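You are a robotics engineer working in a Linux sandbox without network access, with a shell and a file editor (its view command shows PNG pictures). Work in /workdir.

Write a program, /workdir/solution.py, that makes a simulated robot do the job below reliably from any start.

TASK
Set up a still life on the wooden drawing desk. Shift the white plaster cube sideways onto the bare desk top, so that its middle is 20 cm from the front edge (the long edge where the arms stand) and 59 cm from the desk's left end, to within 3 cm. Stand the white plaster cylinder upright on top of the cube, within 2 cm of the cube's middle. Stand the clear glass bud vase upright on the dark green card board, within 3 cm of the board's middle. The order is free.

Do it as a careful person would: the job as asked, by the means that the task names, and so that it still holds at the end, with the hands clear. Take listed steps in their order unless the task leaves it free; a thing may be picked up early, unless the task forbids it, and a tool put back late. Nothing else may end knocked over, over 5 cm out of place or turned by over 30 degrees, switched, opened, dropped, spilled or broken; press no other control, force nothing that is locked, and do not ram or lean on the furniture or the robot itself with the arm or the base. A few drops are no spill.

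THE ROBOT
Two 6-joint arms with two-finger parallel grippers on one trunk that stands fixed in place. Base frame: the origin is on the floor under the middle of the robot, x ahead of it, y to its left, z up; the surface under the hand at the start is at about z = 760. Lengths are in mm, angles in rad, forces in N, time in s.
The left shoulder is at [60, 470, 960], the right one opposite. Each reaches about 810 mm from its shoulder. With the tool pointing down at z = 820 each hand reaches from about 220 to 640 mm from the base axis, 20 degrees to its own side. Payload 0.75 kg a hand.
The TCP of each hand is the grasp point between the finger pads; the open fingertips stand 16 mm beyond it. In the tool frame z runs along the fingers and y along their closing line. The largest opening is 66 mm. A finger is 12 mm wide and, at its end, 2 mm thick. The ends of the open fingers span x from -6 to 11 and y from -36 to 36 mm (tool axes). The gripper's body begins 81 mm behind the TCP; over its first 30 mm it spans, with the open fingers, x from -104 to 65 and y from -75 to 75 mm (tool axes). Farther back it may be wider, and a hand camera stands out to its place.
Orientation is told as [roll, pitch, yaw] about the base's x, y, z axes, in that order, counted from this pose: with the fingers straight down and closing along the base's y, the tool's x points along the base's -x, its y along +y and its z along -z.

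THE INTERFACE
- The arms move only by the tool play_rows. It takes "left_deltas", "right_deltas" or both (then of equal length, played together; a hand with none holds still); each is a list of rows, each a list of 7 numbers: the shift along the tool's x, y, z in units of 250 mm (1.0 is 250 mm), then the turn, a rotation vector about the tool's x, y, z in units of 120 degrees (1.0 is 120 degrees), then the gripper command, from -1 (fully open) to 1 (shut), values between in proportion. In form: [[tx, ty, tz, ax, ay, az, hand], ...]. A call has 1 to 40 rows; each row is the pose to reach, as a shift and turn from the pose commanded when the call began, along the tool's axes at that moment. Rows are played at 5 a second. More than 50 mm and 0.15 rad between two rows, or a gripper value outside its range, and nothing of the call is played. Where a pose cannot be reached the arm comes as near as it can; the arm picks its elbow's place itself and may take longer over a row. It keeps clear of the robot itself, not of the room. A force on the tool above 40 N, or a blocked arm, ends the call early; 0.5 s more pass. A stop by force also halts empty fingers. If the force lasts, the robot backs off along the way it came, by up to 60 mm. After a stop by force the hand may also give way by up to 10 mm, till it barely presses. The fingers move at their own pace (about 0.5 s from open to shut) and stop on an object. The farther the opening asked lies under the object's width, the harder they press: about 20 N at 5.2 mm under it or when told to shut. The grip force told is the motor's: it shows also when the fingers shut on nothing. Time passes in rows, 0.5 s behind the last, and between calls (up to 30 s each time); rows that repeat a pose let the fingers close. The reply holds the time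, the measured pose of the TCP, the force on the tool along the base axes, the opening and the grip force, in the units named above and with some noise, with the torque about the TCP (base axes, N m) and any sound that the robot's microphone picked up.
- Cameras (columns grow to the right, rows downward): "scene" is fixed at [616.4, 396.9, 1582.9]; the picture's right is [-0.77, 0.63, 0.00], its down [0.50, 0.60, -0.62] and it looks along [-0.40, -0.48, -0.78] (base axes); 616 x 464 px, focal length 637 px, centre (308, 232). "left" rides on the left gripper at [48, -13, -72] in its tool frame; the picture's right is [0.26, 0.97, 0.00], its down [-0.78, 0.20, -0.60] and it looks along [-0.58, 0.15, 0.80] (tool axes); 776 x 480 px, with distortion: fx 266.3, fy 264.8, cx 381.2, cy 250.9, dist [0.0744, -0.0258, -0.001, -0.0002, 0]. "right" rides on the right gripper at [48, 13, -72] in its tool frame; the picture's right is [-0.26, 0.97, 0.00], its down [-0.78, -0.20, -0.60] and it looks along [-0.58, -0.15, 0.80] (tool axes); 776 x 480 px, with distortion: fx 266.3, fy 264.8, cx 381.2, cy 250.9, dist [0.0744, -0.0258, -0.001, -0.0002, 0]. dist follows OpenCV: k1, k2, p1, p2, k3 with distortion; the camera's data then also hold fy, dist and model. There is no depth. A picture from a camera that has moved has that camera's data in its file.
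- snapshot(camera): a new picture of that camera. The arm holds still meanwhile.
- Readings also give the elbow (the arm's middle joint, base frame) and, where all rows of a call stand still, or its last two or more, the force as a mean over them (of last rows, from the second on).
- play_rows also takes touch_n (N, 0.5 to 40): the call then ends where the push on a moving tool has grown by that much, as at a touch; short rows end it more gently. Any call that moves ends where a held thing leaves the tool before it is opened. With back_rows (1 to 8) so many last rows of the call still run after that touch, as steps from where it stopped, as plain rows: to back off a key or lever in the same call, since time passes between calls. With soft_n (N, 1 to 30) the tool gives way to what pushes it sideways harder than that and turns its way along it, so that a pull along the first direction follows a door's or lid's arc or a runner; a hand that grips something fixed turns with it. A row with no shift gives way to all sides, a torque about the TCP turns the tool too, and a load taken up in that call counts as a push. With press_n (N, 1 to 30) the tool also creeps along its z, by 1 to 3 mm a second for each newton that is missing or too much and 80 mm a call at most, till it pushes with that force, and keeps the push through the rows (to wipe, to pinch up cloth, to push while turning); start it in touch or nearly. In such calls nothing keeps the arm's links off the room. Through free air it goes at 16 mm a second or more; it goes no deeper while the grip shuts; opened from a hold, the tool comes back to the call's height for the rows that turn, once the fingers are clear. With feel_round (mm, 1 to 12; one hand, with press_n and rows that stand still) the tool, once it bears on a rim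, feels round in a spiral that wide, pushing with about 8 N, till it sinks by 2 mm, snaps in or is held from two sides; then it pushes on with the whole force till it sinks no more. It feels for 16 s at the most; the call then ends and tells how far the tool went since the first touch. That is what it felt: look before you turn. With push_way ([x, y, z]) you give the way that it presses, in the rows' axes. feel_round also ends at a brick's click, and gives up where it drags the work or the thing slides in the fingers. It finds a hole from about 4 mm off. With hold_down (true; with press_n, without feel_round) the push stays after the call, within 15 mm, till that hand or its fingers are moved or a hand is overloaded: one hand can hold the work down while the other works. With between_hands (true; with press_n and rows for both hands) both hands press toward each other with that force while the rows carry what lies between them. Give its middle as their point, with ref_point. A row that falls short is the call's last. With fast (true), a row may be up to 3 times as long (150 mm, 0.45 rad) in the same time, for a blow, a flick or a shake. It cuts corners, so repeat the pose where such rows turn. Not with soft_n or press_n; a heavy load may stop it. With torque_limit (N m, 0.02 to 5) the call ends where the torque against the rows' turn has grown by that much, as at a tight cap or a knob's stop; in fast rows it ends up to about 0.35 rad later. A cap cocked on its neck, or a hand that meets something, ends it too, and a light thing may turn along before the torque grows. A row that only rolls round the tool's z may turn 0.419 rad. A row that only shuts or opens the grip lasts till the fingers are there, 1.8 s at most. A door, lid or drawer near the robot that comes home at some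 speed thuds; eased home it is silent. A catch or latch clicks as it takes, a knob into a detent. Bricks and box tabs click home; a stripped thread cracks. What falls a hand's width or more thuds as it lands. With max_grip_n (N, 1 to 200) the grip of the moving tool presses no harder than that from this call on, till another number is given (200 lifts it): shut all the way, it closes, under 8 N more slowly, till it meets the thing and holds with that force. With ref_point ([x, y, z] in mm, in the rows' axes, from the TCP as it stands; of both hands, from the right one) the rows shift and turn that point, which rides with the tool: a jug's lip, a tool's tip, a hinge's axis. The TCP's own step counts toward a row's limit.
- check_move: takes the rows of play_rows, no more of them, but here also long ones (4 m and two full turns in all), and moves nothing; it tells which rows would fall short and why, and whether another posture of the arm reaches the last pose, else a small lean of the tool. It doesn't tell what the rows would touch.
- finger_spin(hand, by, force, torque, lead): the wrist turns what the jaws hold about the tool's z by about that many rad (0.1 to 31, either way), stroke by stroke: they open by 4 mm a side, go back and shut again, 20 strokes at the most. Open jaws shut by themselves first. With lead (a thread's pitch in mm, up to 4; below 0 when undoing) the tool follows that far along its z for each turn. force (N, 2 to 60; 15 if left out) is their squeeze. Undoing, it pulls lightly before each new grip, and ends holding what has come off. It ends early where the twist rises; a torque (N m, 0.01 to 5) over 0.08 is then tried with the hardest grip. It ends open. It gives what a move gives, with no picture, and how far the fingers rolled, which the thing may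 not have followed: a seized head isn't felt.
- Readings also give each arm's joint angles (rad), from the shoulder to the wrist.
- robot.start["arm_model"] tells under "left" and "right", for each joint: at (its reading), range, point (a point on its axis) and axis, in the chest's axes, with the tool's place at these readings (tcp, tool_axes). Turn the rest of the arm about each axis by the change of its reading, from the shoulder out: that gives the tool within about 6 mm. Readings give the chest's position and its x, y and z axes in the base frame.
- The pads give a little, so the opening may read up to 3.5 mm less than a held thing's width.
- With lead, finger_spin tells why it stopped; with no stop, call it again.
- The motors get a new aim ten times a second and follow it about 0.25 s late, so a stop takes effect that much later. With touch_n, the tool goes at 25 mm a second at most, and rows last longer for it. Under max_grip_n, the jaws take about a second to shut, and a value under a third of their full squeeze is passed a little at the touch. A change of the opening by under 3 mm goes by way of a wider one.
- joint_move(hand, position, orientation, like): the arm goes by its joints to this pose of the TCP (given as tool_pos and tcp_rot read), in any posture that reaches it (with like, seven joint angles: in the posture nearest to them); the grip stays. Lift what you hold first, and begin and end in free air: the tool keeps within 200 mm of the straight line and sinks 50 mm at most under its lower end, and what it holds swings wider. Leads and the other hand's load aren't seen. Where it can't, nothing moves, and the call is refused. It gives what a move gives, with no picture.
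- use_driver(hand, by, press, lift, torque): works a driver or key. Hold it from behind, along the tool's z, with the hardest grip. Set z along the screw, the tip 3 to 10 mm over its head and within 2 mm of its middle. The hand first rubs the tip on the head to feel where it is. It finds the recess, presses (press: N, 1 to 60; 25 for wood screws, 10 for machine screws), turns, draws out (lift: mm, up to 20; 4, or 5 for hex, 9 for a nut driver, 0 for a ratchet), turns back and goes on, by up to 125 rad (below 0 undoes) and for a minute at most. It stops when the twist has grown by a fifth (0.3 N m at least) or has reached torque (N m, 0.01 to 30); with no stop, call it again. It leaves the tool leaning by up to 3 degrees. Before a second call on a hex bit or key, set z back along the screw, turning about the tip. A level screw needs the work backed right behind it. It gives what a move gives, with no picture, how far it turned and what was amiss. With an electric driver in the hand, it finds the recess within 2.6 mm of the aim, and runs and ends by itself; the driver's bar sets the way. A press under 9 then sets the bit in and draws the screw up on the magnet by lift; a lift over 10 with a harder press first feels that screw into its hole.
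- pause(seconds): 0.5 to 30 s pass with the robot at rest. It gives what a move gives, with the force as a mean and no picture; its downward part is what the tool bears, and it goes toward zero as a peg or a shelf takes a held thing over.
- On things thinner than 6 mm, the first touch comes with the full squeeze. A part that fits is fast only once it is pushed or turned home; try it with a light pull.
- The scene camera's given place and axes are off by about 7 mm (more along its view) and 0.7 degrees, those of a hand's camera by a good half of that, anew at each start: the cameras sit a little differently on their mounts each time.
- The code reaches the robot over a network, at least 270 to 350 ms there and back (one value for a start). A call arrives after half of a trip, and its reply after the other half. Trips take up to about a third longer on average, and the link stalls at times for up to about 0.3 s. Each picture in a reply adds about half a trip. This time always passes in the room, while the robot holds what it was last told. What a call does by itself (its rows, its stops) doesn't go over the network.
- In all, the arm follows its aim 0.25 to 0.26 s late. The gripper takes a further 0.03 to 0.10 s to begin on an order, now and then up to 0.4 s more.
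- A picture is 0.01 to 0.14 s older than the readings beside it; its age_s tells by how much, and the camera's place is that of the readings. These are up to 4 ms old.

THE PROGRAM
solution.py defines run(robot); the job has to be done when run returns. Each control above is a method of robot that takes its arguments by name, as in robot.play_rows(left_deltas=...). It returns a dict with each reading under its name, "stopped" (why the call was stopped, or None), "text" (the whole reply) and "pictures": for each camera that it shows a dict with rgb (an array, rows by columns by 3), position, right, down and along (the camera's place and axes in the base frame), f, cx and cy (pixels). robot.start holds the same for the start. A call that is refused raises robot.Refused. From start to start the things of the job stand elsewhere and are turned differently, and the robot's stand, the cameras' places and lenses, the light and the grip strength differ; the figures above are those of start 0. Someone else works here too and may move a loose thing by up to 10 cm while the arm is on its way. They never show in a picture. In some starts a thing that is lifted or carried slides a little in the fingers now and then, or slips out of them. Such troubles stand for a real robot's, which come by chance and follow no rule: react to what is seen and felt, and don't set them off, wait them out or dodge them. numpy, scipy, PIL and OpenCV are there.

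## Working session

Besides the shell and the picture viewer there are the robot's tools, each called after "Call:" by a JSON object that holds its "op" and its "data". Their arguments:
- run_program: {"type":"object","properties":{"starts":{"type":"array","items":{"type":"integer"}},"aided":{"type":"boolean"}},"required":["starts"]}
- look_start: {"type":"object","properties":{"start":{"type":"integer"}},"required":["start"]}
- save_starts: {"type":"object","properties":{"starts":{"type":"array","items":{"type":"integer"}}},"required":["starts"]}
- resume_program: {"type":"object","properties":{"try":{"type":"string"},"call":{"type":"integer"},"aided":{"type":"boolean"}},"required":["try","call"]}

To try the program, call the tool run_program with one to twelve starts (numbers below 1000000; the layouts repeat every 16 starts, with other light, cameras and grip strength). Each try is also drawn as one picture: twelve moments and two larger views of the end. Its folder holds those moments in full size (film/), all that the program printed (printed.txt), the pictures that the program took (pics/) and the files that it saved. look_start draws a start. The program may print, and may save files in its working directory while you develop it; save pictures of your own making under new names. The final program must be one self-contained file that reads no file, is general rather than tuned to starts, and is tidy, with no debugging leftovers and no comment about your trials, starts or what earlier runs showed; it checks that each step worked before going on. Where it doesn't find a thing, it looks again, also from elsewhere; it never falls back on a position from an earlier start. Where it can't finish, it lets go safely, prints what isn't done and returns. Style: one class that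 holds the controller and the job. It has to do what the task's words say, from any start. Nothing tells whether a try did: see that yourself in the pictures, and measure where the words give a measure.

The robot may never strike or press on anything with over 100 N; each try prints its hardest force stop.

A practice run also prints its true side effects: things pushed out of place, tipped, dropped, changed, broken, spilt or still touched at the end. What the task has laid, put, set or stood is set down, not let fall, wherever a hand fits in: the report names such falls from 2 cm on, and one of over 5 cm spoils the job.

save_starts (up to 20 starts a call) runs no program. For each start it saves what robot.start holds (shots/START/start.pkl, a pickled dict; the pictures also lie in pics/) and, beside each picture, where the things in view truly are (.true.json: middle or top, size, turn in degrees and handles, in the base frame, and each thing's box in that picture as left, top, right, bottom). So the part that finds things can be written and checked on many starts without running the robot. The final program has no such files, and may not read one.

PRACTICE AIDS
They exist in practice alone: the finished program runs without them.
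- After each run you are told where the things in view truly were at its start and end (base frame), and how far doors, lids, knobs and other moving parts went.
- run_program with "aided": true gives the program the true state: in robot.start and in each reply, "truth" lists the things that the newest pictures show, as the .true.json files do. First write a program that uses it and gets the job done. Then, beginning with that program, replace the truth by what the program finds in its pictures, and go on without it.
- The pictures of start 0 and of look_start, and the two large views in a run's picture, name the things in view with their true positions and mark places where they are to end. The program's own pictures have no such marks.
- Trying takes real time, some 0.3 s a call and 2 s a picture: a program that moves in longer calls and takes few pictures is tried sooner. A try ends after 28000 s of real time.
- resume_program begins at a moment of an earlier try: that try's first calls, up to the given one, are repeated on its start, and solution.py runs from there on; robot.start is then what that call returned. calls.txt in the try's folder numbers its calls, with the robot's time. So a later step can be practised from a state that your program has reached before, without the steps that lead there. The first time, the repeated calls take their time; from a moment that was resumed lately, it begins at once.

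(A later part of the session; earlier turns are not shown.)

```bash
cd /workdir && cat src/a_head.py src/b_kin.py
```

```text
"""Sets up a still life: cube onto the bare desk, cylinder onto the cube, vase onto the board.

Things are found by matching their outlines to the pictures. Each match also feeds a Kalman
filter that holds the arms' joint offsets, so that all motion is given in one true frame.
A tool pose is (x, y, z, yaw, tilt). Lengths are in mm and angles in rad.
"""
from itertools import islice, product
from operator import itemgetter
from types import SimpleNamespace

import cv2
import numpy as np
from scipy.spatial.transform import Rotation

HANDS = ("left", "right")
THINGS = ("cube", "vase", "cylinder")
UP = np.array([0.0, 0.0, 1.0])
RAISED = np.array([0.0, 0.0, 1.0, 0.0, 0.0])
DESK_HEIGHT = 760.0
CUBE_FROM_FRONT, CUBE_FROM_LEFT = 200.0, 590.0

CUBE_SIDE = 60.0
BOARD_SIZE = np.array([100.0, 150.0, 2.0])
CYLINDER_PROFILE = [(27.0, 0.0), (27.0, 100.0)]
VASE_PROFILE = [(32.0, 0.0), (34.0, 15.0), (33.5, 30.0), (31.5, 46.0), (21.0, 65.0),
                (11.0, 81.0), (8.0, 92.0), (7.7, 130.0), (10.5, 150.0)]
VASE_RINGS = [(11.1, 149.3, 1.2)]
FINGER_EDGES = [((15.2, 14.6, -14.0), (9.0, 2.2, 16.0), 24),
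                ((8.0, 0.0, 16.0), (0.2, 0.0, 16.0), 6),
                ((-0.8, 0.0, 16.0), (-14.7, 3.8, -24.0), 24)]
GRIPPER_BOXES = np.array([((-9, -43, -5), (14, 43, 16)), ((-17, -56, -30), (20, 56, -5)),
                          ((-35, -75, -81), (35, 75, -30)), ((-110, -75, -230), (65, 75, -81))])

MOST_STEPS, MOST_TROUBLES_IN_A_ROW = 30, 7
TRAVEL_HEIGHT = DESK_HEIGHT + 230.0
CARRY_HEIGHT = 37.0
CLUTTER_HEIGHT = 22.0
EASY_COST, FAIR_COST = 2.8, 3.3
YAWS = np.linspace(-2.2, 2.2, 23)
TILTS = np.radians(np.arange(5, 41, 5))
RAISING_TILTS = np.radians(np.arange(5, 61, 5))
FAR_LOOK, NEAR_LOOK = 130.0, 60.0
REST = {"left": (300, 370, 1030, -1.15, 0.1), "right": (300, -370, 1030, 1.1, 0.1)}
CORNER_VIEWS = [(350, 440, 1060, 0.0, -0.26), (410, 380, 1080, 0.3, -0.4),
                (350, 540, 1040, 0.3, -0.35)]
DESK_VIEWS = [("left", (350, 400, 1000, -1.05, 0.0)), ("left", (330, 220, 1080, -0.35, 0.05)),
              ("left", (330, 90, 1040, 0.0, -0.1)), ("left", (355, 35, 1020, -0.8, 0.2)),
              ("right", (340, -130, 1060, 0.0, 0.0)), ("right", (375, -50, 1020, 0.8, 0.2)),
              ("right", (430, -250, 1020, 1.2, 0.0)), ("left", (450, 250, 1040, -1.0, 0.0))]

JOINT_LOW = np.array([-1.6, -2.2, 0.7, -2.6, 0.22, -2.8])
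JOINT_HIGH = np.array([1.6, -0.2, 2.5, 2.6, 2.1, 2.8])
JOINT_FRICTION = np.array([0.0025, 0.0185, 0.008, 0.0035, 0.003, 0.003])
JOINT_OFFSET_SIGMA = np.radians([1.0, 0.6, 0.7, 2.6, 1.7, 2.8])
HAND_FLEX_SIGMA = np.array([1.5, 1.5, 1.5, 0.006, 0.006, 0.006])
SCENE_MOUNT_SIGMA = np.array([7.0, 7.0, 7.0, 0.01, 0.01, 0.01])
HAND_MOUNT_SIGMA = np.array([4.0, 4.0, 4.0, 0.005, 0.005, 0.005])
UNKNOWN_PLACE_SIGMA = np.array([60.0, 60.0, 0.3])


def turn(vector):
    """Rotation matrix of a rotation vector."""
    return Rotation.from_rotvec(vector).as_matrix()


def turn_vector(matrix):
    return Rotation.from_matrix(matrix).as_rotvec()


def euler(axes, *angles):
    """Rotation matrices of successive turns about moving axes; the angles may be arrays."""
    angles = np.stack(np.broadcast_arrays(*angles), -1)
    matrices = Rotation.from_euler(axes, angles.reshape(-1, len(axes))).as_matrix()
    return matrices.reshape(*angles.shape[:-1], 3, 3)


def tool_axes(yaw, tilt):
    """Axes of a tool whose fingers point down, swung by tilt toward the heading yaw."""
    return euler("ZY", yaw, np.pi - np.asarray(tilt))


def backed(poses, distance):
    """Tool poses drawn back along the fingers."""
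    poses = np.array(poses, float)
    poses[..., :3] -= distance * tool_axes(poses[..., 3], poses[..., 4])[..., 2]
    return poses


def norm(vectors):
    return np.linalg.norm(vectors, axis=-1)


def unit(vectors):
    return vectors / np.maximum(norm(vectors), 1e-9)[..., None]


def wrap(angle, period=2 * np.pi):
    return (angle + period / 2) % period - period / 2


def grid(*axes):
    return np.stack(np.meshgrid(*axes, indexing="ij"), -1).reshape(-1, len(axes))


def sample(image, pixels):
    """Bilinear values of a float image at an array of (column, row) places."""
    flat = pixels.reshape(-1, 2).astype(np.float32)
    padded = np.pad(flat, ((0, 1024 - len(flat) % 1024), (0, 0))).reshape(-1, 1024, 2)
    values = cv2.remap(image, padded, None, cv2.INTER_LINEAR, borderMode=cv2.BORDER_REPLICATE)
    values = values.reshape(-1, *image.shape[2:])[:len(flat)]
    return values.reshape(*pixels.shape[:-1], *image.shape[2:])


def ramp(values, low, high):
    return np.clip((values - low) / (high - low), 0, 1).astype(np.float32)


def box_edges(low, high, spacing):
    """Edge samples of a box: point, the two faces' normals, sharpness and ring width."""
    low, high, axes = np.array(low, float), np.array(high, float), np.eye(3)
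    middle, half = (low + high) / 2, (high - low) / 2
    for axis, first, second in product(range(3), (-1, 1), (-1, 1)):
        faces = first * axes[axis - 2], second * axes[axis - 1]
        for along in np.linspace(-0.9, 0.9, int(2 * half[axis] / spacing)):
            yield middle + half * (along * axes[axis] + faces[0] + faces[1]), *faces, True, 0.0


def sheet_edges(size):
    """Edge samples of a thin sheet, whose whole border is outline from anywhere above."""
    for point, one, other, *kind in box_edges(size * (-0.5, -0.5, 0), size * (0.5, 0.5, 0.8), 6.0):
        if point[2] > 0:
            yield point, UP, unit(one + other - 50 * UP), *kind


def lathe_edges(profile, rims=False, rings=()):
    """Edge samples of a round body: its smooth side, its rims and its dark rings."""
    def radial(angle):
        return np.array([np.cos(angle), np.sin(angle), 0.0])

    radii, heights = np.transpose(profile)
    step = np.pi / 16
    for angle in np.arange(32) * step:
        for height in np.arange(5.0, heights[-1] - 4, 6.0):
            below, radius, above = np.interp(height + np.array([-3, 0, 3]), heights, radii)
            faces = [unit(radial(angle + side * step / 2) + (below - above) / 6 * UP)
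                     for side in (-1, 1)]
            yield radius * radial(angle) + height * UP, *faces, False, 0.0
        for end, face in ((0, -UP), (-1, UP)) if rims else ():
            yield radii[end] * radial(angle) + heights[end] * UP, radial(angle), face, True, 0.0
        for radius, height, width in rings:
            yield radius * radial(angle) + height * UP, radial(angle), UP, False, width


def shape(edges, material, **measures):
    points, first, second, sharp, ring = (np.array(column) for column in zip(*edges))
    return SimpleNamespace(points=points, faces=(first, second), sharp=sharp, ring=ring,
                           material=material, **measures)


SHAPES = {
    "desk": shape([edge for edge in box_edges((0, -1200, -30), (600, 0, 0), 12.0)
                   if edge[0][2] == 0 and 0 in edge[0][:2]], "wood", period=2 * np.pi, sure=0.7),
    "board": shape(sheet_edges(BOARD_SIZE), "green", period=np.pi, sure=0.8),
    "cube": shape(box_edges((-29.7, -29.7, 0.3), (29.7, 29.7, 59.7), 4.0), "plaster",
                  period=np.pi / 2, radius=42.0, height=60.0, grip_height=40.0, grip_width=60.0,
                  tolerance=20.0, sure=0.9),
    "cylinder": shape(lathe_edges(CYLINDER_PROFILE, rims=True), "plaster",
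                      period=0.0, radius=27.0, height=100.0, grip_height=68.0, grip_width=54.0,
                      tolerance=12.0, sure=0.82),
    "vase": shape(lathe_edges(VASE_PROFILE, rings=VASE_RINGS), "glass",
                  period=0.0, radius=34.5, height=150.0, grip_height=118.0, grip_width=18.0,
                  tolerance=20.0, sure=0.82),
}


class StillLife:
    """The controller and the job. A step that goes wrong raises RuntimeError."""

    def __init__(self, robot):
        self.robot = robot
        self.reading = dict(robot.start)
        self.arms = {hand: self.describe_arm(hand) for hand in HANDS}
        self.known = set()
        self.lying = set()
        self.left_at = {}
        self.set_by_hand = set()
        self.in_hand = None

        sigmas = {"scene": SCENE_MOUNT_SIGMA, "top": [4.0], "probe": UNKNOWN_PLACE_SIGMA}
        sigmas.update({hand: np.r_[HAND_FLEX_SIGMA, JOINT_OFFSET_SIGMA] for hand in HANDS})
        sigmas.update({name: UNKNOWN_PLACE_SIGMA for name in SHAPES})
        ends = np.cumsum([len(sigma) for sigma in sigmas.values()])
        self.slot = {key: np.arange(end - len(sigmas[key]), end) for key, end in zip(sigmas, ends)}
        self.covariance = np.diag(np.concatenate(list(sigmas.values())) ** 2)
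        self.state = np.zeros(ends[-1])
        self.state[self.slot["top"]] = DESK_HEIGHT


    # Kinematics

    def describe_arm(self, hand):
        model = self.reading["arm_model"][hand]
        shoulder, elbow, wrist = np.array(model["point"])[[1, 3, 5]]
        position, axes = self.read_pose(hand)
        eye, eye_axes = self.given_camera(self.reading["pictures"][hand])
        return SimpleNamespace(
            shoulder=shoulder + self.reading["chest position"], upper=norm(elbow - shoulder),
            fore=norm(wrist - elbow), tool=norm(model["tcp"] - wrist),
            eye=(eye - position) @ axes, eye_axes=axes.T @ eye_axes, mount=np.zeros(6),
            lag=np.zeros(6), grip=-1.0, last_look=np.zeros(6))

    def read_pose(self, hand):
        roll, pitch, yaw = self.reading[hand + "_tcp_rot"]
        axes = euler("ZYX", yaw, pitch, roll) @ tool_axes(0.0, 0.0)
        return np.array(self.reading[hand + "_tool_pos"], float), axes

    def inverse(self, hand, position, axes):
        """Joint angles (heading, pitch, elbow, roll, bend, roll) that give these tool poses."""
        arm = self.arms[hand]
        wrist = position - arm.tool * axes[..., 2] - arm.shoulder
        span = norm(wrist)
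        cosine = (span ** 2 - arm.upper ** 2 - arm.fore ** 2) / (2 * arm.upper * arm.fore)
        elbow = np.arccos(np.clip(cosine, -1, 1))
        heading = np.arctan2(wrist[..., 1], wrist[..., 0])
        pitch = -np.arcsin(wrist[..., 2] / span) - np.arctan2(
            arm.fore * np.sin(elbow), arm.upper + arm.fore * np.cos(elbow))
        local = np.swapaxes(euler("ZY", heading, pitch + elbow + np.pi / 2), -1, -2) @ axes
        return np.stack([heading, pitch, elbow,
                         np.arctan2(local[..., 1, 2], local[..., 0, 2]),
                         np.arccos(np.clip(local[..., 2, 2], -1, 1)),
                         np.arctan2(local[..., 2, 1], -local[..., 2, 0])], -1)

    def forward(self, hand, joints):
        """Tool position, tool axes and Jacobian at these joint angles."""
        arm = self.arms[hand]
        position, axes, pivots, hinges = arm.shoulder, np.eye(3), [], []
        links = zip((2, 1, 1, 2, 1, 2), joints + [0, np.pi / 2, 0, 0, 0, 0],
                    (0, arm.upper, arm.fore, 0, arm.tool, 0))
        for axis, angle, length in links:
            pivots.append(position)
            hinges.append(axes[:, axis])
            axes = turn(angle * hinges[-1]) @ axes
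            position = position + length * axes[:, 2]
        return position, axes, np.c_[np.cross(hinges, position - np.array(pivots)), hinges].T

    def read_joints(self, hand):
        return self.inverse(hand, *self.read_pose(hand))

    def true_pose(self, hand, joints=None, state=None):
        """Where the tool really is: the readings with the estimated errors put in."""
        joints = self.read_joints(hand) if joints is None else joints
        errors = (self.state if state is None else state)[self.slot[hand]]
        position, axes, _ = self.forward(hand, joints + errors[6:])
        return position + errors[:3], turn(errors[3:6]) @ axes

    def pose(self, hand):
        position, axes = self.true_pose(hand)
        return np.r_[position, np.arctan2(-axes[0, 1], axes[1, 1]), -np.arcsin(axes[2, 0])]

    def joints_for(self, hand, poses):
        """The joint readings at which the tool really has these poses."""
        errors = self.state[self.slot[hand]]
        axes = turn(-errors[3:6]) @ tool_axes(poses[..., 3], poses[..., 4])
        return self.inverse(hand, poses[..., :3] - errors[:3], axes) - errors[6:]

    def leeway(self, hand, poses):
        """Angle left to the nearest joint limit or singularity; below 0 is out of reach."""
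        joints = self.joints_for(hand, poses)
        return np.minimum(joints - JOINT_LOW, JOINT_HIGH - joints).min(-1)

    def eased(self, hand, poses):
        """The same poses with as much of their tilt as the arm takes with ease."""
        options = np.array([poses * (1, 1, 1, 1, share) for share in np.linspace(1, 0, 7)])
        best = np.minimum(self.leeway(hand, options), 0.3).argmax(0)
        return np.choose(best[..., None], options)

    # Motion

    def play(self, hand, rows, **options):
        reply = self.robot.play_rows(**{hand + "_deltas": np.array(rows, float).tolist()},
                                     **options)
        self.reading.update(reply)
        if reply["stopped"]:
            self.arms[hand].lag = np.zeros(6)
            raise RuntimeError(f"the {hand} arm was stopped: {reply['stopped']}")

    def drive(self, hand, route):
        """Goes through rows of joint angles, each joint's aim led on by what friction takes."""
        arm = self.arms[hand]
        route = list(route)
        while route:
            joints = self.read_joints(hand)
            aim = joints + arm.lag
            origin, frame, _ = self.forward(hand, aim)
            rows = []
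            while route and len(rows) < 36:
                moving = np.abs(route[0] - joints) > 0.001
                arm.lag = np.where(moving, np.sign(route[0] - joints) * JOINT_FRICTION, arm.lag)
                joints = np.where(moving, route.pop(0), joints)
                twist = self.forward(hand, aim)[2] @ (joints + arm.lag - aim)
                parts = 1 + int(max(norm(twist[:3]) / 45, norm(twist[3:]) / 0.13))
                for aim in np.linspace(aim, joints + arm.lag, parts + 1)[1:]:
                    position, axes, _ = self.forward(hand, aim)
                    rows.append([*(position - origin) @ frame / 250,
                                 *turn_vector(frame.T @ axes) / np.radians(120), arm.grip])
            self.play(hand, rows + rows[-1:])

    def follow(self, hand, poses, speed):
        """Moves the tool through true poses, starting and ending gently."""
        poses = np.vstack([self.pose(hand), poses])
        stations = np.r_[0, np.cumsum(norm(np.diff(poses, axis=0) * (1, 1, 1, 250, 250)) + 1e-6)]
        count = int(5 * stations[-1] / speed) + 3
        pace = np.minimum(np.minimum(np.arange(count), np.arange(count)[::-1]) + 0.5, 3)
        passed = np.cumsum(pace) / pace.sum() * stations[-1]
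        rows = np.transpose([np.interp(passed, stations, column) for column in poses.T])
        self.drive(hand, self.joints_for(hand, rows))
        if norm(self.pose(hand)[:3] - poses[-1, :3]) > 40:
            raise RuntimeError(f"the {hand} hand did not get where it was sent")

    def move(self, hand, pose, speed=60.0, within=np.inf):
        """Moves straight to a pose and corrects until it is that close; returns the miss."""
        for _ in range(4):
            self.follow(hand, [pose], speed)
            miss = self.pose(hand)[:3] - pose[:3]
            if norm(miss) < within:
                break
        return miss

    def travel(self, hand, pose):
        """Takes an empty hand over all things to a pose, with the other one out of the way."""
        here, pose = self.pose(hand), np.array(pose, float)
        other = self.other(hand)
        if abs(self.pose(other)[1]) < 320 and abs(pose[1]) < 320:
            self.travel(other, REST[other])
        way = np.linspace(here, pose, 7)
        way[:, 2] = np.maximum(way[:, 2], TRAVEL_HEIGHT)
        way[:, 4] = np.clip(way[:, 4], -0.5, 0.7)
        for _ in range(12):
            far = self.leeway(hand, way) < 0
            way[far, :2] += 10 * unit(self.arms[hand].shoulder[:2] - way[far, :2])
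        self.follow(hand, [*way, pose], 150.0)

    @staticmethod
    def other(hand):
        return HANDS[hand == "left"]

    def set_grip(self, hand, command, rows=4):
        """Opens (-1) or shuts (1) the fingers gradually; returns the opening."""
        arm = self.arms[hand]
        commands = [*np.linspace(arm.grip, command, rows + 1)[1:], command, command]
        arm.grip = command
        self.play(hand, [[0, 0, 0, 0, 0, 0, value] for value in commands])
        return self.reading[hand + "_grip_width"]
```

```bash
cd /workdir && cat src/c_vision.py
```

```text
    # Cameras

    @staticmethod
    def given_camera(picture):
        axes = np.column_stack([picture["right"], picture["down"], picture["along"]])
        return np.array(picture["position"], float), Rotation.from_matrix(axes).as_matrix()

    def camera(self, view, state):
        """Place and axes of a view's camera, and the point that its errors turn about."""
        if view.name in HANDS:
            arm = self.arms[view.name]
            position, axes = self.true_pose(view.name, view.joints, state)
            return (position + axes @ (arm.eye + arm.mount[:3]),
                    axes @ turn(arm.mount[3:]) @ arm.eye_axes, position)
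        eye, axes = self.given_camera(view.picture)
        errors = state[self.slot["scene"]]
        return eye + errors[:3], turn(errors[3:]) @ axes, eye + errors[:3]

    @staticmethod
    def project(view, camera, points):
        """Pixels of points; those that the lens cannot see land far outside the picture."""
        lens = view.picture
        local = (points - camera[0]) @ camera[1]
        depth = np.maximum(local[..., 2], 1.0)
        x, y = local[..., 0] / depth, local[..., 1] / depth
        k1, k2, p1, p2, k3 = lens.get("dist", np.zeros(5))
        r2 = np.minimum(x * x + y * y, 3.5)
        gain = 1 + r2 * (k1 + r2 * (k2 + r2 * k3)) + 2 * np.clip(p1 * y + p2 * x, -0.1, 0.1)
        return np.stack([lens["f"] * (x * gain + p2 * r2) + lens["cx"],
                         lens.get("fy", lens["f"]) * (y * gain + p1 * r2) + lens["cy"]], -1)

    def project_edges(self, view, camera, points, tangents):
        pixels = self.project(view, camera, points)
        along = unit(self.project(view, camera, points + 0.1 * tangents) - pixels)
        return pixels, along[..., ::-1] * (-1, 1)

    def look(self, name):
        """Takes a picture and marks in it how much each pixel is like each material."""
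        picture = self.robot.snapshot(camera=name)["pictures"][name]
        rgb = np.ascontiguousarray(picture["rgb"], np.uint8)
        view = SimpleNamespace(name=name, picture=picture,
                               colour=cv2.GaussianBlur(rgb.astype(np.float32), (0, 0), 0.7),
                               clear=np.pad(np.ones(np.subtract(rgb.shape[:2], 6), np.float32), 3))
        view.grey = view.colour.mean(2)
        if name in HANDS:
            view.joints = self.read_joints(name)
            self.loosen_flex(name, view.joints)
            self.hide_fingers(view)

        red, green, blue = np.moveaxis(np.log(view.colour + 8), 2, 0)
        tones = np.dstack([red - blue, green - red, green])
        desk = grid(np.arange(280, 520, 6), np.arange(-450, 560, 6), [DESK_HEIGHT])
        pixels = self.project(view, self.camera(view, self.state), desk)
        seen = sample(tones, pixels[sample(view.clear, pixels) > 0.9])
        if len(seen) < 30:
            seen = tones[view.clear > 0]
        wood = np.median(seen[seen[:, 0] >= np.percentile(seen[:, 0], 40)], axis=0)
        warmth, greenness, light = np.moveaxis(tones - wood, 2, 0)
        plain = cv2.medianBlur(rgb, 11).astype(np.float32)
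        lines = np.abs(np.log((view.colour + 25) / (plain + 25))).max(2)
        view.like = {
            "wood": ramp(warmth, -0.5, -0.25) * ramp(light, -1.3, -0.8),
            "green": ramp(greenness, 0.28, 0.42),
            "plaster": ramp(warmth, -0.2, -0.45) * ramp(light, -0.6, -0.2)
            * ramp(greenness, 0.45, 0.33),
            "glass": ramp(cv2.dilate(lines, np.ones((3, 3))), 0.06, 0.25)}
        return view

    def hide_fingers(self, view):
        """Takes a hand's own fingers out of the usable part of its picture."""
        arm = self.arms[view.name]
        camera = arm.eye + arm.mount[:3], turn(arm.mount[3:]) @ arm.eye_axes
        half = self.reading[view.name + "_grip_width"] / 2
        hidden = np.zeros(view.clear.shape, np.uint8)
        for side in (-1, 1):
            corners = np.array([*FINGER_EDGES[0][:2], *FINGER_EDGES[2][:2]]) + (0, half, 0)
            back, tip, pad, root = self.project(view, camera, corners * (1, side, 1))
            wedge = [tip + 2000 * unit(back - tip), tip, pad, pad + 2000 * unit(root - pad)]
            cv2.fillPoly(hidden, [np.int32(wedge)], 1)
        view.clear[cv2.dilate(hidden, np.ones((9, 9))) > 0] = 0

    def fit_mount(self, hand):
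        """Finds how a hand's camera sits on its mount from the outline of the open fingers."""
        arm, view = self.arms[hand], self.look(hand)
        half = self.reading[hand + "_grip_width"] / 2
        points, tangents = [], []
        for side, (start, end, count) in product((-1, 1), FINGER_EDGES):
            edge = (np.linspace(start, end, count + 2)[1:-1] + (0, half, 0)) * (1, side, 1)
            points += list(edge)
            tangents += [side * unit(edge[1] - edge[0])] * count
        points, tangents = np.array(points), np.array(tangents)

        def outline(mount, shifts=0.0):
            camera = arm.eye + mount[:3], turn(mount[3:]) @ arm.eye_axes
            return self.project_edges(view, camera, points - shifts, tangents)

        shifts = grid(*[np.arange(-14.0, 14.5)] * 3)
        pixels, normals = outline(np.zeros(6), shifts[:, None])
        light = np.log(view.colour.max(2) + 15)
        contrast = sample(light, pixels + 5 * normals) - sample(light, pixels - 5 * normals)
        mount = np.r_[shifts[np.clip(contrast, -0.5, 0.5).mean(1).argmax()], 0, 0, 0]
        for reach in (7, 7, 4, 2, 2):
            pixels, normals = outline(mount)
            offsets = np.arange(-reach, reach, 0.125)
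            across = [pixels[:, None] + (offsets + step)[:, None] * normals[:, None]
                      for step in (0.7, -0.7)]
            misses = offsets[(sample(view.grey, across[0]) - sample(view.grey, across[1])).argmax(1)]
            slopes = np.transpose([((outline(mount + step)[0] - pixels) * normals).sum(1) / 1e-4
                                   for step in 1e-4 * np.eye(6)])
            mount = self.robust_solve(slopes, misses + slopes @ mount, 0.5, reach,
                                      np.diag(HAND_MOUNT_SIGMA ** 2))[0]
        fits = np.mean(np.abs(misses) < 1) > 0.7
        if fits:
            arm.mount = mount
        return fits

    # Estimation

    @staticmethod
    def robust_solve(slopes, misses, sigma, reach, prior):
        """Least squares under a prior, with pixel misses that disagree weighted away."""
        inverse_prior, weights = np.linalg.inv(prior), np.ones(len(misses))
        for scale in np.geomspace(reach, 0.7, 6):
            weighted = slopes.T * weights / sigma ** 2
            covariance = np.linalg.inv(inverse_prior + weighted @ slopes)
            change = covariance @ weighted @ misses
            weights = 1 / (1 + ((misses - slopes @ change) / scale) ** 2) ** 2
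        return change, covariance

    def loosen_flex(self, hand, joints):
        """What joint offsets leave unexplained changes as the arm moves between pictures."""
        arm, flex = self.arms[hand], self.slot[hand][:6]
        kept = 0.95 * np.exp(-norm(joints - arm.last_look) / 1.0)
        arm.last_look = joints
        self.state[flex] *= kept
        self.covariance[flex] *= kept
        self.covariance[:, flex] *= kept
        self.covariance[flex, flex] += (1 - kept ** 2) * HAND_FLEX_SIGMA ** 2

    def place(self, name):
        """Estimated x, y and heading of a thing; of the desk, its front left corner."""
        return self.state[self.slot[name]]

    def relative(self, name, spots):
        """Spots in the horizontal axes of a thing."""
        place = self.place(name)
        return (spots - place[:2]) @ turn(place[2] * UP)[:2, :2]

    def foot(self, name, spots, state=None):
        """Where a thing rests if it is at these spots: on the desk, the board or the cube."""
        spots = np.asarray(spots, float)
        level = np.zeros(spots.shape[:-1])
        if name not in ("desk", "board") and "board" in self.known:
            on_board = (np.abs(self.relative("board", spots)) < BOARD_SIZE[:2] / 2).all(-1)
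            level = np.where(on_board, BOARD_SIZE[2], level)
        if name == "cylinder" and "cube" in self.known:
            on_cube = (np.abs(self.relative("cube", spots)) < CUBE_SIDE / 2 + 5).all(-1)
            level = np.where(on_cube, level + CUBE_SIDE, level)
        top = (self.state if state is None else state)[self.slot["top"]]
        return np.concatenate([spots, top + level[..., None]], -1)

    def body_pose(self, name, foot, heading, lying):
        """Origin and axes of a thing that stands on a foot point, or lies across it."""
        axes = euler("ZY", heading, np.pi / 2 * lying)
        if lying:
            foot = foot + SHAPES[name].radius * UP - SHAPES[name].height / 2 * axes[:, 2]
        return foot, axes

    def contour(self, view, camera, name, origins, axes):
        """The edge samples that a camera would see of a thing at each of several origins."""
        body = SHAPES[name]
        eyes = np.float32((camera[0] - origins) @ axes)
        first, second = (eyes @ np.float32(face.T) > np.float32((face * body.points).sum(1))
                         for face in body.faces)
        rim = (first != second) & (body.ring == 0)
        owner, index = np.nonzero(rim | (first & second & body.sharp) | (body.ring > 0))
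        rim = rim[owner, index]
        one, other = (face[index] for face in body.faces)
        smooth = unit(np.cross(eyes[owner] - body.points[index], one + other))
        crease = unit(np.cross(other, one))
        crease *= np.where(rim, np.sign((crease * smooth).sum(1)), 1)[:, None]
        ring = body.ring[index]
        tangents = np.where((body.sharp[index] | (ring > 0))[:, None], crease, smooth)
        points = origins[owner] + body.points[index] @ axes.T
        pixels, normals = self.project_edges(view, camera, points, tangents @ axes.T)
        clear = (sample(view.clear, pixels) > 0.9) & (rim | (name != "desk"))
        return SimpleNamespace(owner=owner, points=points, pixels=pixels, normals=normals,
                               rim=rim | (name == "desk"), ring=ring, clear=clear)

    def propose(self, view, name, spots, headings, lying):
        """The few places at which a thing's outline best parts its material from the rest."""
        body, camera = SHAPES[name], self.camera(view, self.state)
        feet = self.foot(name, spots)
        if name != "desk":
            rows, columns = view.clear.shape
            middles = feet + (body.radius if lying else body.points[:, 2].max() / 2) * UP
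            pixels, sights = self.project(view, camera, middles), camera[0] - middles
            inside = ((pixels > -60) & (pixels < (columns + 60, rows + 60))).all(1)
            large = norm(sights) < 2.6 * view.picture["f"]
            feet = feet[inside & large & (unit(sights)[:, 2] > (0.2 if lying else 0.42))]
        if not len(feet):
            return []
        like = cv2.GaussianBlur(view.like[body.material], (0, 0), 1.5)
        inward, outward = (0, 7) if name == "vase" else (4, 4)
        scores = []
        for heading in headings:
            edge = self.contour(view, camera, name, *self.body_pose(name, feet, heading, lying))
            contrast = (sample(like, edge.pixels - inward * edge.normals)
                        - sample(like, edge.pixels + outward * edge.normals))
            counts = edge.rim | (edge.ring > 0)
            total, seen, whole = (np.bincount(edge.owner, counts * values, len(feet))
                                  for values in (contrast * edge.clear, edge.clear, 1.0))
            scores.append(total / (0.6 * seen + 0.4 * whole + 1))
        best, score = np.argmax(scores, 0), np.max(scores, 0)
        places = []
        while len(places) < 4 and score.max() > 0.08:
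            index = score.argmax()
            places.append(np.r_[feet[index, :2], headings[best[index]]])
            score[norm(feet - feet[index]) < 15] = 0
        return places

    def hidden(self, name, eye, points):
        """Which points lie behind the plaster bodies, seen from an eye."""
        behind = np.zeros(len(points), bool)
        rays = points + np.arange(3.0, 200, 4)[:, None, None] * unit(eye - points)
        for other in {"cube", "cylinder"} & self.known - self.lying - {name}:
            local = self.relative(other, rays[..., :2])
            width = np.abs(local).max(-1) if other == "cube" else norm(local)
            height = rays[..., 2] - self.foot(other, self.place(other)[:2])[2]
            behind |= ((width < SHAPES[other].grip_width / 2 + 2) & (height > 0)
                       & (height < SHAPES[other].height + 2)).any(0)
        return behind

    def match_edges(self, view, camera, name, edge, reach):
        """How far along its normal the picture shows each edge sample, and how distinctly."""
        offsets = np.arange(-reach, reach + 0.1, 0.2)

        def across(image, step):
            distances = offsets + np.reshape(step, (-1, 1))
            return sample(image, edge.pixels[:, None] + distances[..., None] * edge.normals[:, None])

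        light = sample(view.grey, edge.pixels)[:, None] + 30
        response = norm(across(view.colour, 1.0) - across(view.colour, -1.0)) / light
        if name == "vase":
            half = np.maximum(edge.ring * view.picture["f"] / norm(edge.points - camera[0]), 1.0)
            flanks = [np.maximum(across(view.grey, side * (half + 1))
                                 - across(view.grey, side * (half - 1)), 0) for side in (-1, 1)]
            ridge = 1.7 * np.sqrt(flanks[0] * flanks[1]) / light
            response = np.where(edge.ring[:, None] > 0, ridge, response)
        else:
            like = view.like[SHAPES[name].material]
            parts = np.clip(1.3 * across(like, -3.0) - across(like, 3.0), 0, 1)
            response *= np.where(edge.rim[:, None], parts, 1)
        response *= across(view.clear, 0.0) > 0.9
        peaks = (response[:, 1:-1] > response[:, :-2]) & (response[:, 1:-1] >= response[:, 2:])
        response = response[:, 1:-1] * peaks
        return offsets[1:-1][response.argmax(1)], response.max(1)

    def fit(self, view, name, place, lying):
        """Refines a thing's place together with the camera's errors; changes nothing yet."""
        probe, top, errors = self.slot["probe"], self.slot["top"], self.slot[view.name]
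        prior, spread = self.state.copy(), self.covariance.copy()
        prior[probe] = place
        spread[probe] = spread[:, probe] = 0
        spread[probe, probe] = UNKNOWN_PLACE_SIGMA ** 2
        state = prior
        for reach in (10, 7, 5, 3, 3):
            camera = self.camera(view, state)
            foot = self.foot(name, state[probe][:2], state)
            origin, axes = self.body_pose(name, foot, state[probe][2], lying)
            edge = self.contour(view, camera, name, origin[None], axes)
            usable = edge.clear & ~self.hidden(name, camera[0], edge.points)
            misses, strength = self.match_edges(view, camera, name, edge, reach)
            used = usable & (strength > 0.07)
            if used.sum() < 12:
                return None
            gradient = np.transpose([
                ((self.project(view, camera, edge.points + 0.01 * step) - edge.pixels)
                 * edge.normals).sum(1) / 0.01 for step in np.eye(3)])
            twist = -np.c_[gradient, np.cross(edge.points - camera[2], gradient)]
            slopes = np.zeros((len(misses), len(state)))
            slopes[:, errors[:6]] = twist
            if view.name in HANDS:
                jacobian = self.forward(view.name, view.joints + state[errors[6:]])[2]
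                slopes[:, errors[6:]] = twist @ jacobian
            slopes[:, np.r_[probe[:2], top]] = gradient
            if SHAPES[name].period or lying:
                slopes[:, probe[2]] = np.cross(edge.points - foot, gradient)[:, 2]
            sigma = np.where((name == "vase") & edge.rim, 6.0, 1.5)
            change, covariance = self.robust_solve(
                slopes[used], (misses + slopes @ (state - prior))[used], sigma[used], reach, spread)
            state = prior + change
        counts = edge.rim | (edge.ring > 0)
        agrees = used & (np.abs(misses) < np.where(sigma > 2, 2.5, 1.3))
        if SHAPES[name].material == "plaster":
            beyond = sample(view.like["plaster"], edge.pixels + 3 * edge.normals)
            usable &= used | (beyond < 0.5)
        return SimpleNamespace(state=state, covariance=covariance, lying=lying,
                               seen=usable[counts].mean(),
                               support=(agrees & counts).sum() / max((usable & counts).sum(), 1))

    def accept(self, name, found):
        """Takes a fit over. If the thing has stayed put, both sightings correct the cameras.

        Only a sure fit is believed where it puts a thing somewhere new.
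        """
        probe, own = self.slot["probe"], self.slot[name]
        state, covariance = found.state, found.covariance
        believed = found.support > SHAPES[name].sure and found.seen > (0.4 if name == "desk" else 0.62)
        if name in self.known and found.lying == (name in self.lying):
            pick = np.eye(len(state))
            compare = pick[probe] - pick[own]
            period = 2 * np.pi if found.lying else SHAPES[name].period
            swing = wrap(state[probe[2]] - state[own[2]], period) if period else 0.0
            state[probe[2]] = state[own[2]] + swing
            gap = compare @ state
            weight = np.linalg.inv(compare @ covariance @ compare.T + np.diag([0.3, 0.3, 1e-5]))
            if gap @ weight @ gap < 16:
                gain = covariance @ compare.T @ weight
                state, covariance = state - gain @ gap, covariance - gain @ compare @ covariance
                believed = True
            else:
                believed = name != "desk" and (believed or norm(gap[:2]) < 6)
        if not believed:
            return False
        order = np.arange(len(state))
        order[own], order[probe] = probe, own
        self.state, self.covariance = state[order], covariance[np.ix_(order, order)]
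        self.covariance = (self.covariance + self.covariance.T) / 2
        self.note(name, found.lying)
        return True

    def expect(self, name, place, lying):
        """Notes roughly where the robot has left a thing."""
        own = self.slot[name]
        self.state[own] = place
        self.covariance[own] = self.covariance[:, own] = 0
        self.covariance[own, own] = UNKNOWN_PLACE_SIGMA ** 2
        self.note(name, lying)

    def note(self, name, lying):
        """Marks a thing as known. The cylinder's ends look alike: its top fell the farther."""
        self.known.add(name)
        self.lying = self.lying | {name} if lying else self.lying - {name}
        if lying and name == "cylinder" and self.relative(name, self.left_at[name])[0] > 0:
            self.state[self.slot[name][2]] += np.pi

    def search(self, view, name, spots, headings, lying):
        """Looks for a thing at these spots and headings; tells whether it was found."""
        fits = [self.fit(view, name, place, lying)
                for place in self.propose(view, name, spots, headings, lying)]
        least = 0.1 if name == "desk" else 0.4
        good = [found for found in fits if found and found.seen > least and found.support > 0.68]
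        return bool(good) and self.accept(name, max(good, key=lambda fit: fit.support * fit.seen))

    def confirm(self, view, name):
        """Looks for a thing close to where it is believed to be."""
        if name not in self.known:
            return False
        place, lying = self.place(name), name in self.lying
        spots = place[:2] + grid(*[np.arange(-30, 31, 2.5)] * 2)
        swings = np.radians([0, -4, 4, -9, 9] if SHAPES[name].period or lying else [0])
        return self.search(view, name, spots, place[2] + swings, lying)

    def discover(self, view, name, lying=False):
        """Looks for a thing anywhere on the part of the desk that the arms reach."""
        if name == "desk":
            eye = self.camera(view, self.state)[0]
            spots = eye[:2] + grid(np.arange(-260, -10, 6), np.arange(10, 400, 6))
            return self.search(view, name, spots, np.radians(np.arange(-15, 16, 3)), False)
        period = SHAPES[name].period
        if lying:
            period = np.pi if name == "cylinder" else 2 * np.pi
        pitch = 7 if period else 4
        spots = grid(np.arange(200, 700, pitch), np.arange(-400, 460, pitch))
        if name in self.known:
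            spots = spots[norm(spots - self.place(name)[:2]) < 130]
        return self.search(view, name, spots, np.arange(0, max(period, 0.1), np.pi / 12), lying)

    def observe(self, *cameras):
        """Brings all places up to date from new pictures; returns what they showed."""
        views = [self.look(camera) for camera in cameras]
        shown = {name for view in views for name in SHAPES if self.confirm(view, name)}
        for name in ("cylinder", "cube", "vase", "board"):
            if name in shown or self.in_hand and name == self.in_hand.name:
                continue
            may_lie = name in set(self.left_at) - self.known - {"cube"}
            attempts = product((False, True) if may_lie else (False,), views)
            if any(self.discover(view, name, lying) for lying, view in attempts):
                shown.add(name)
        return shown
```

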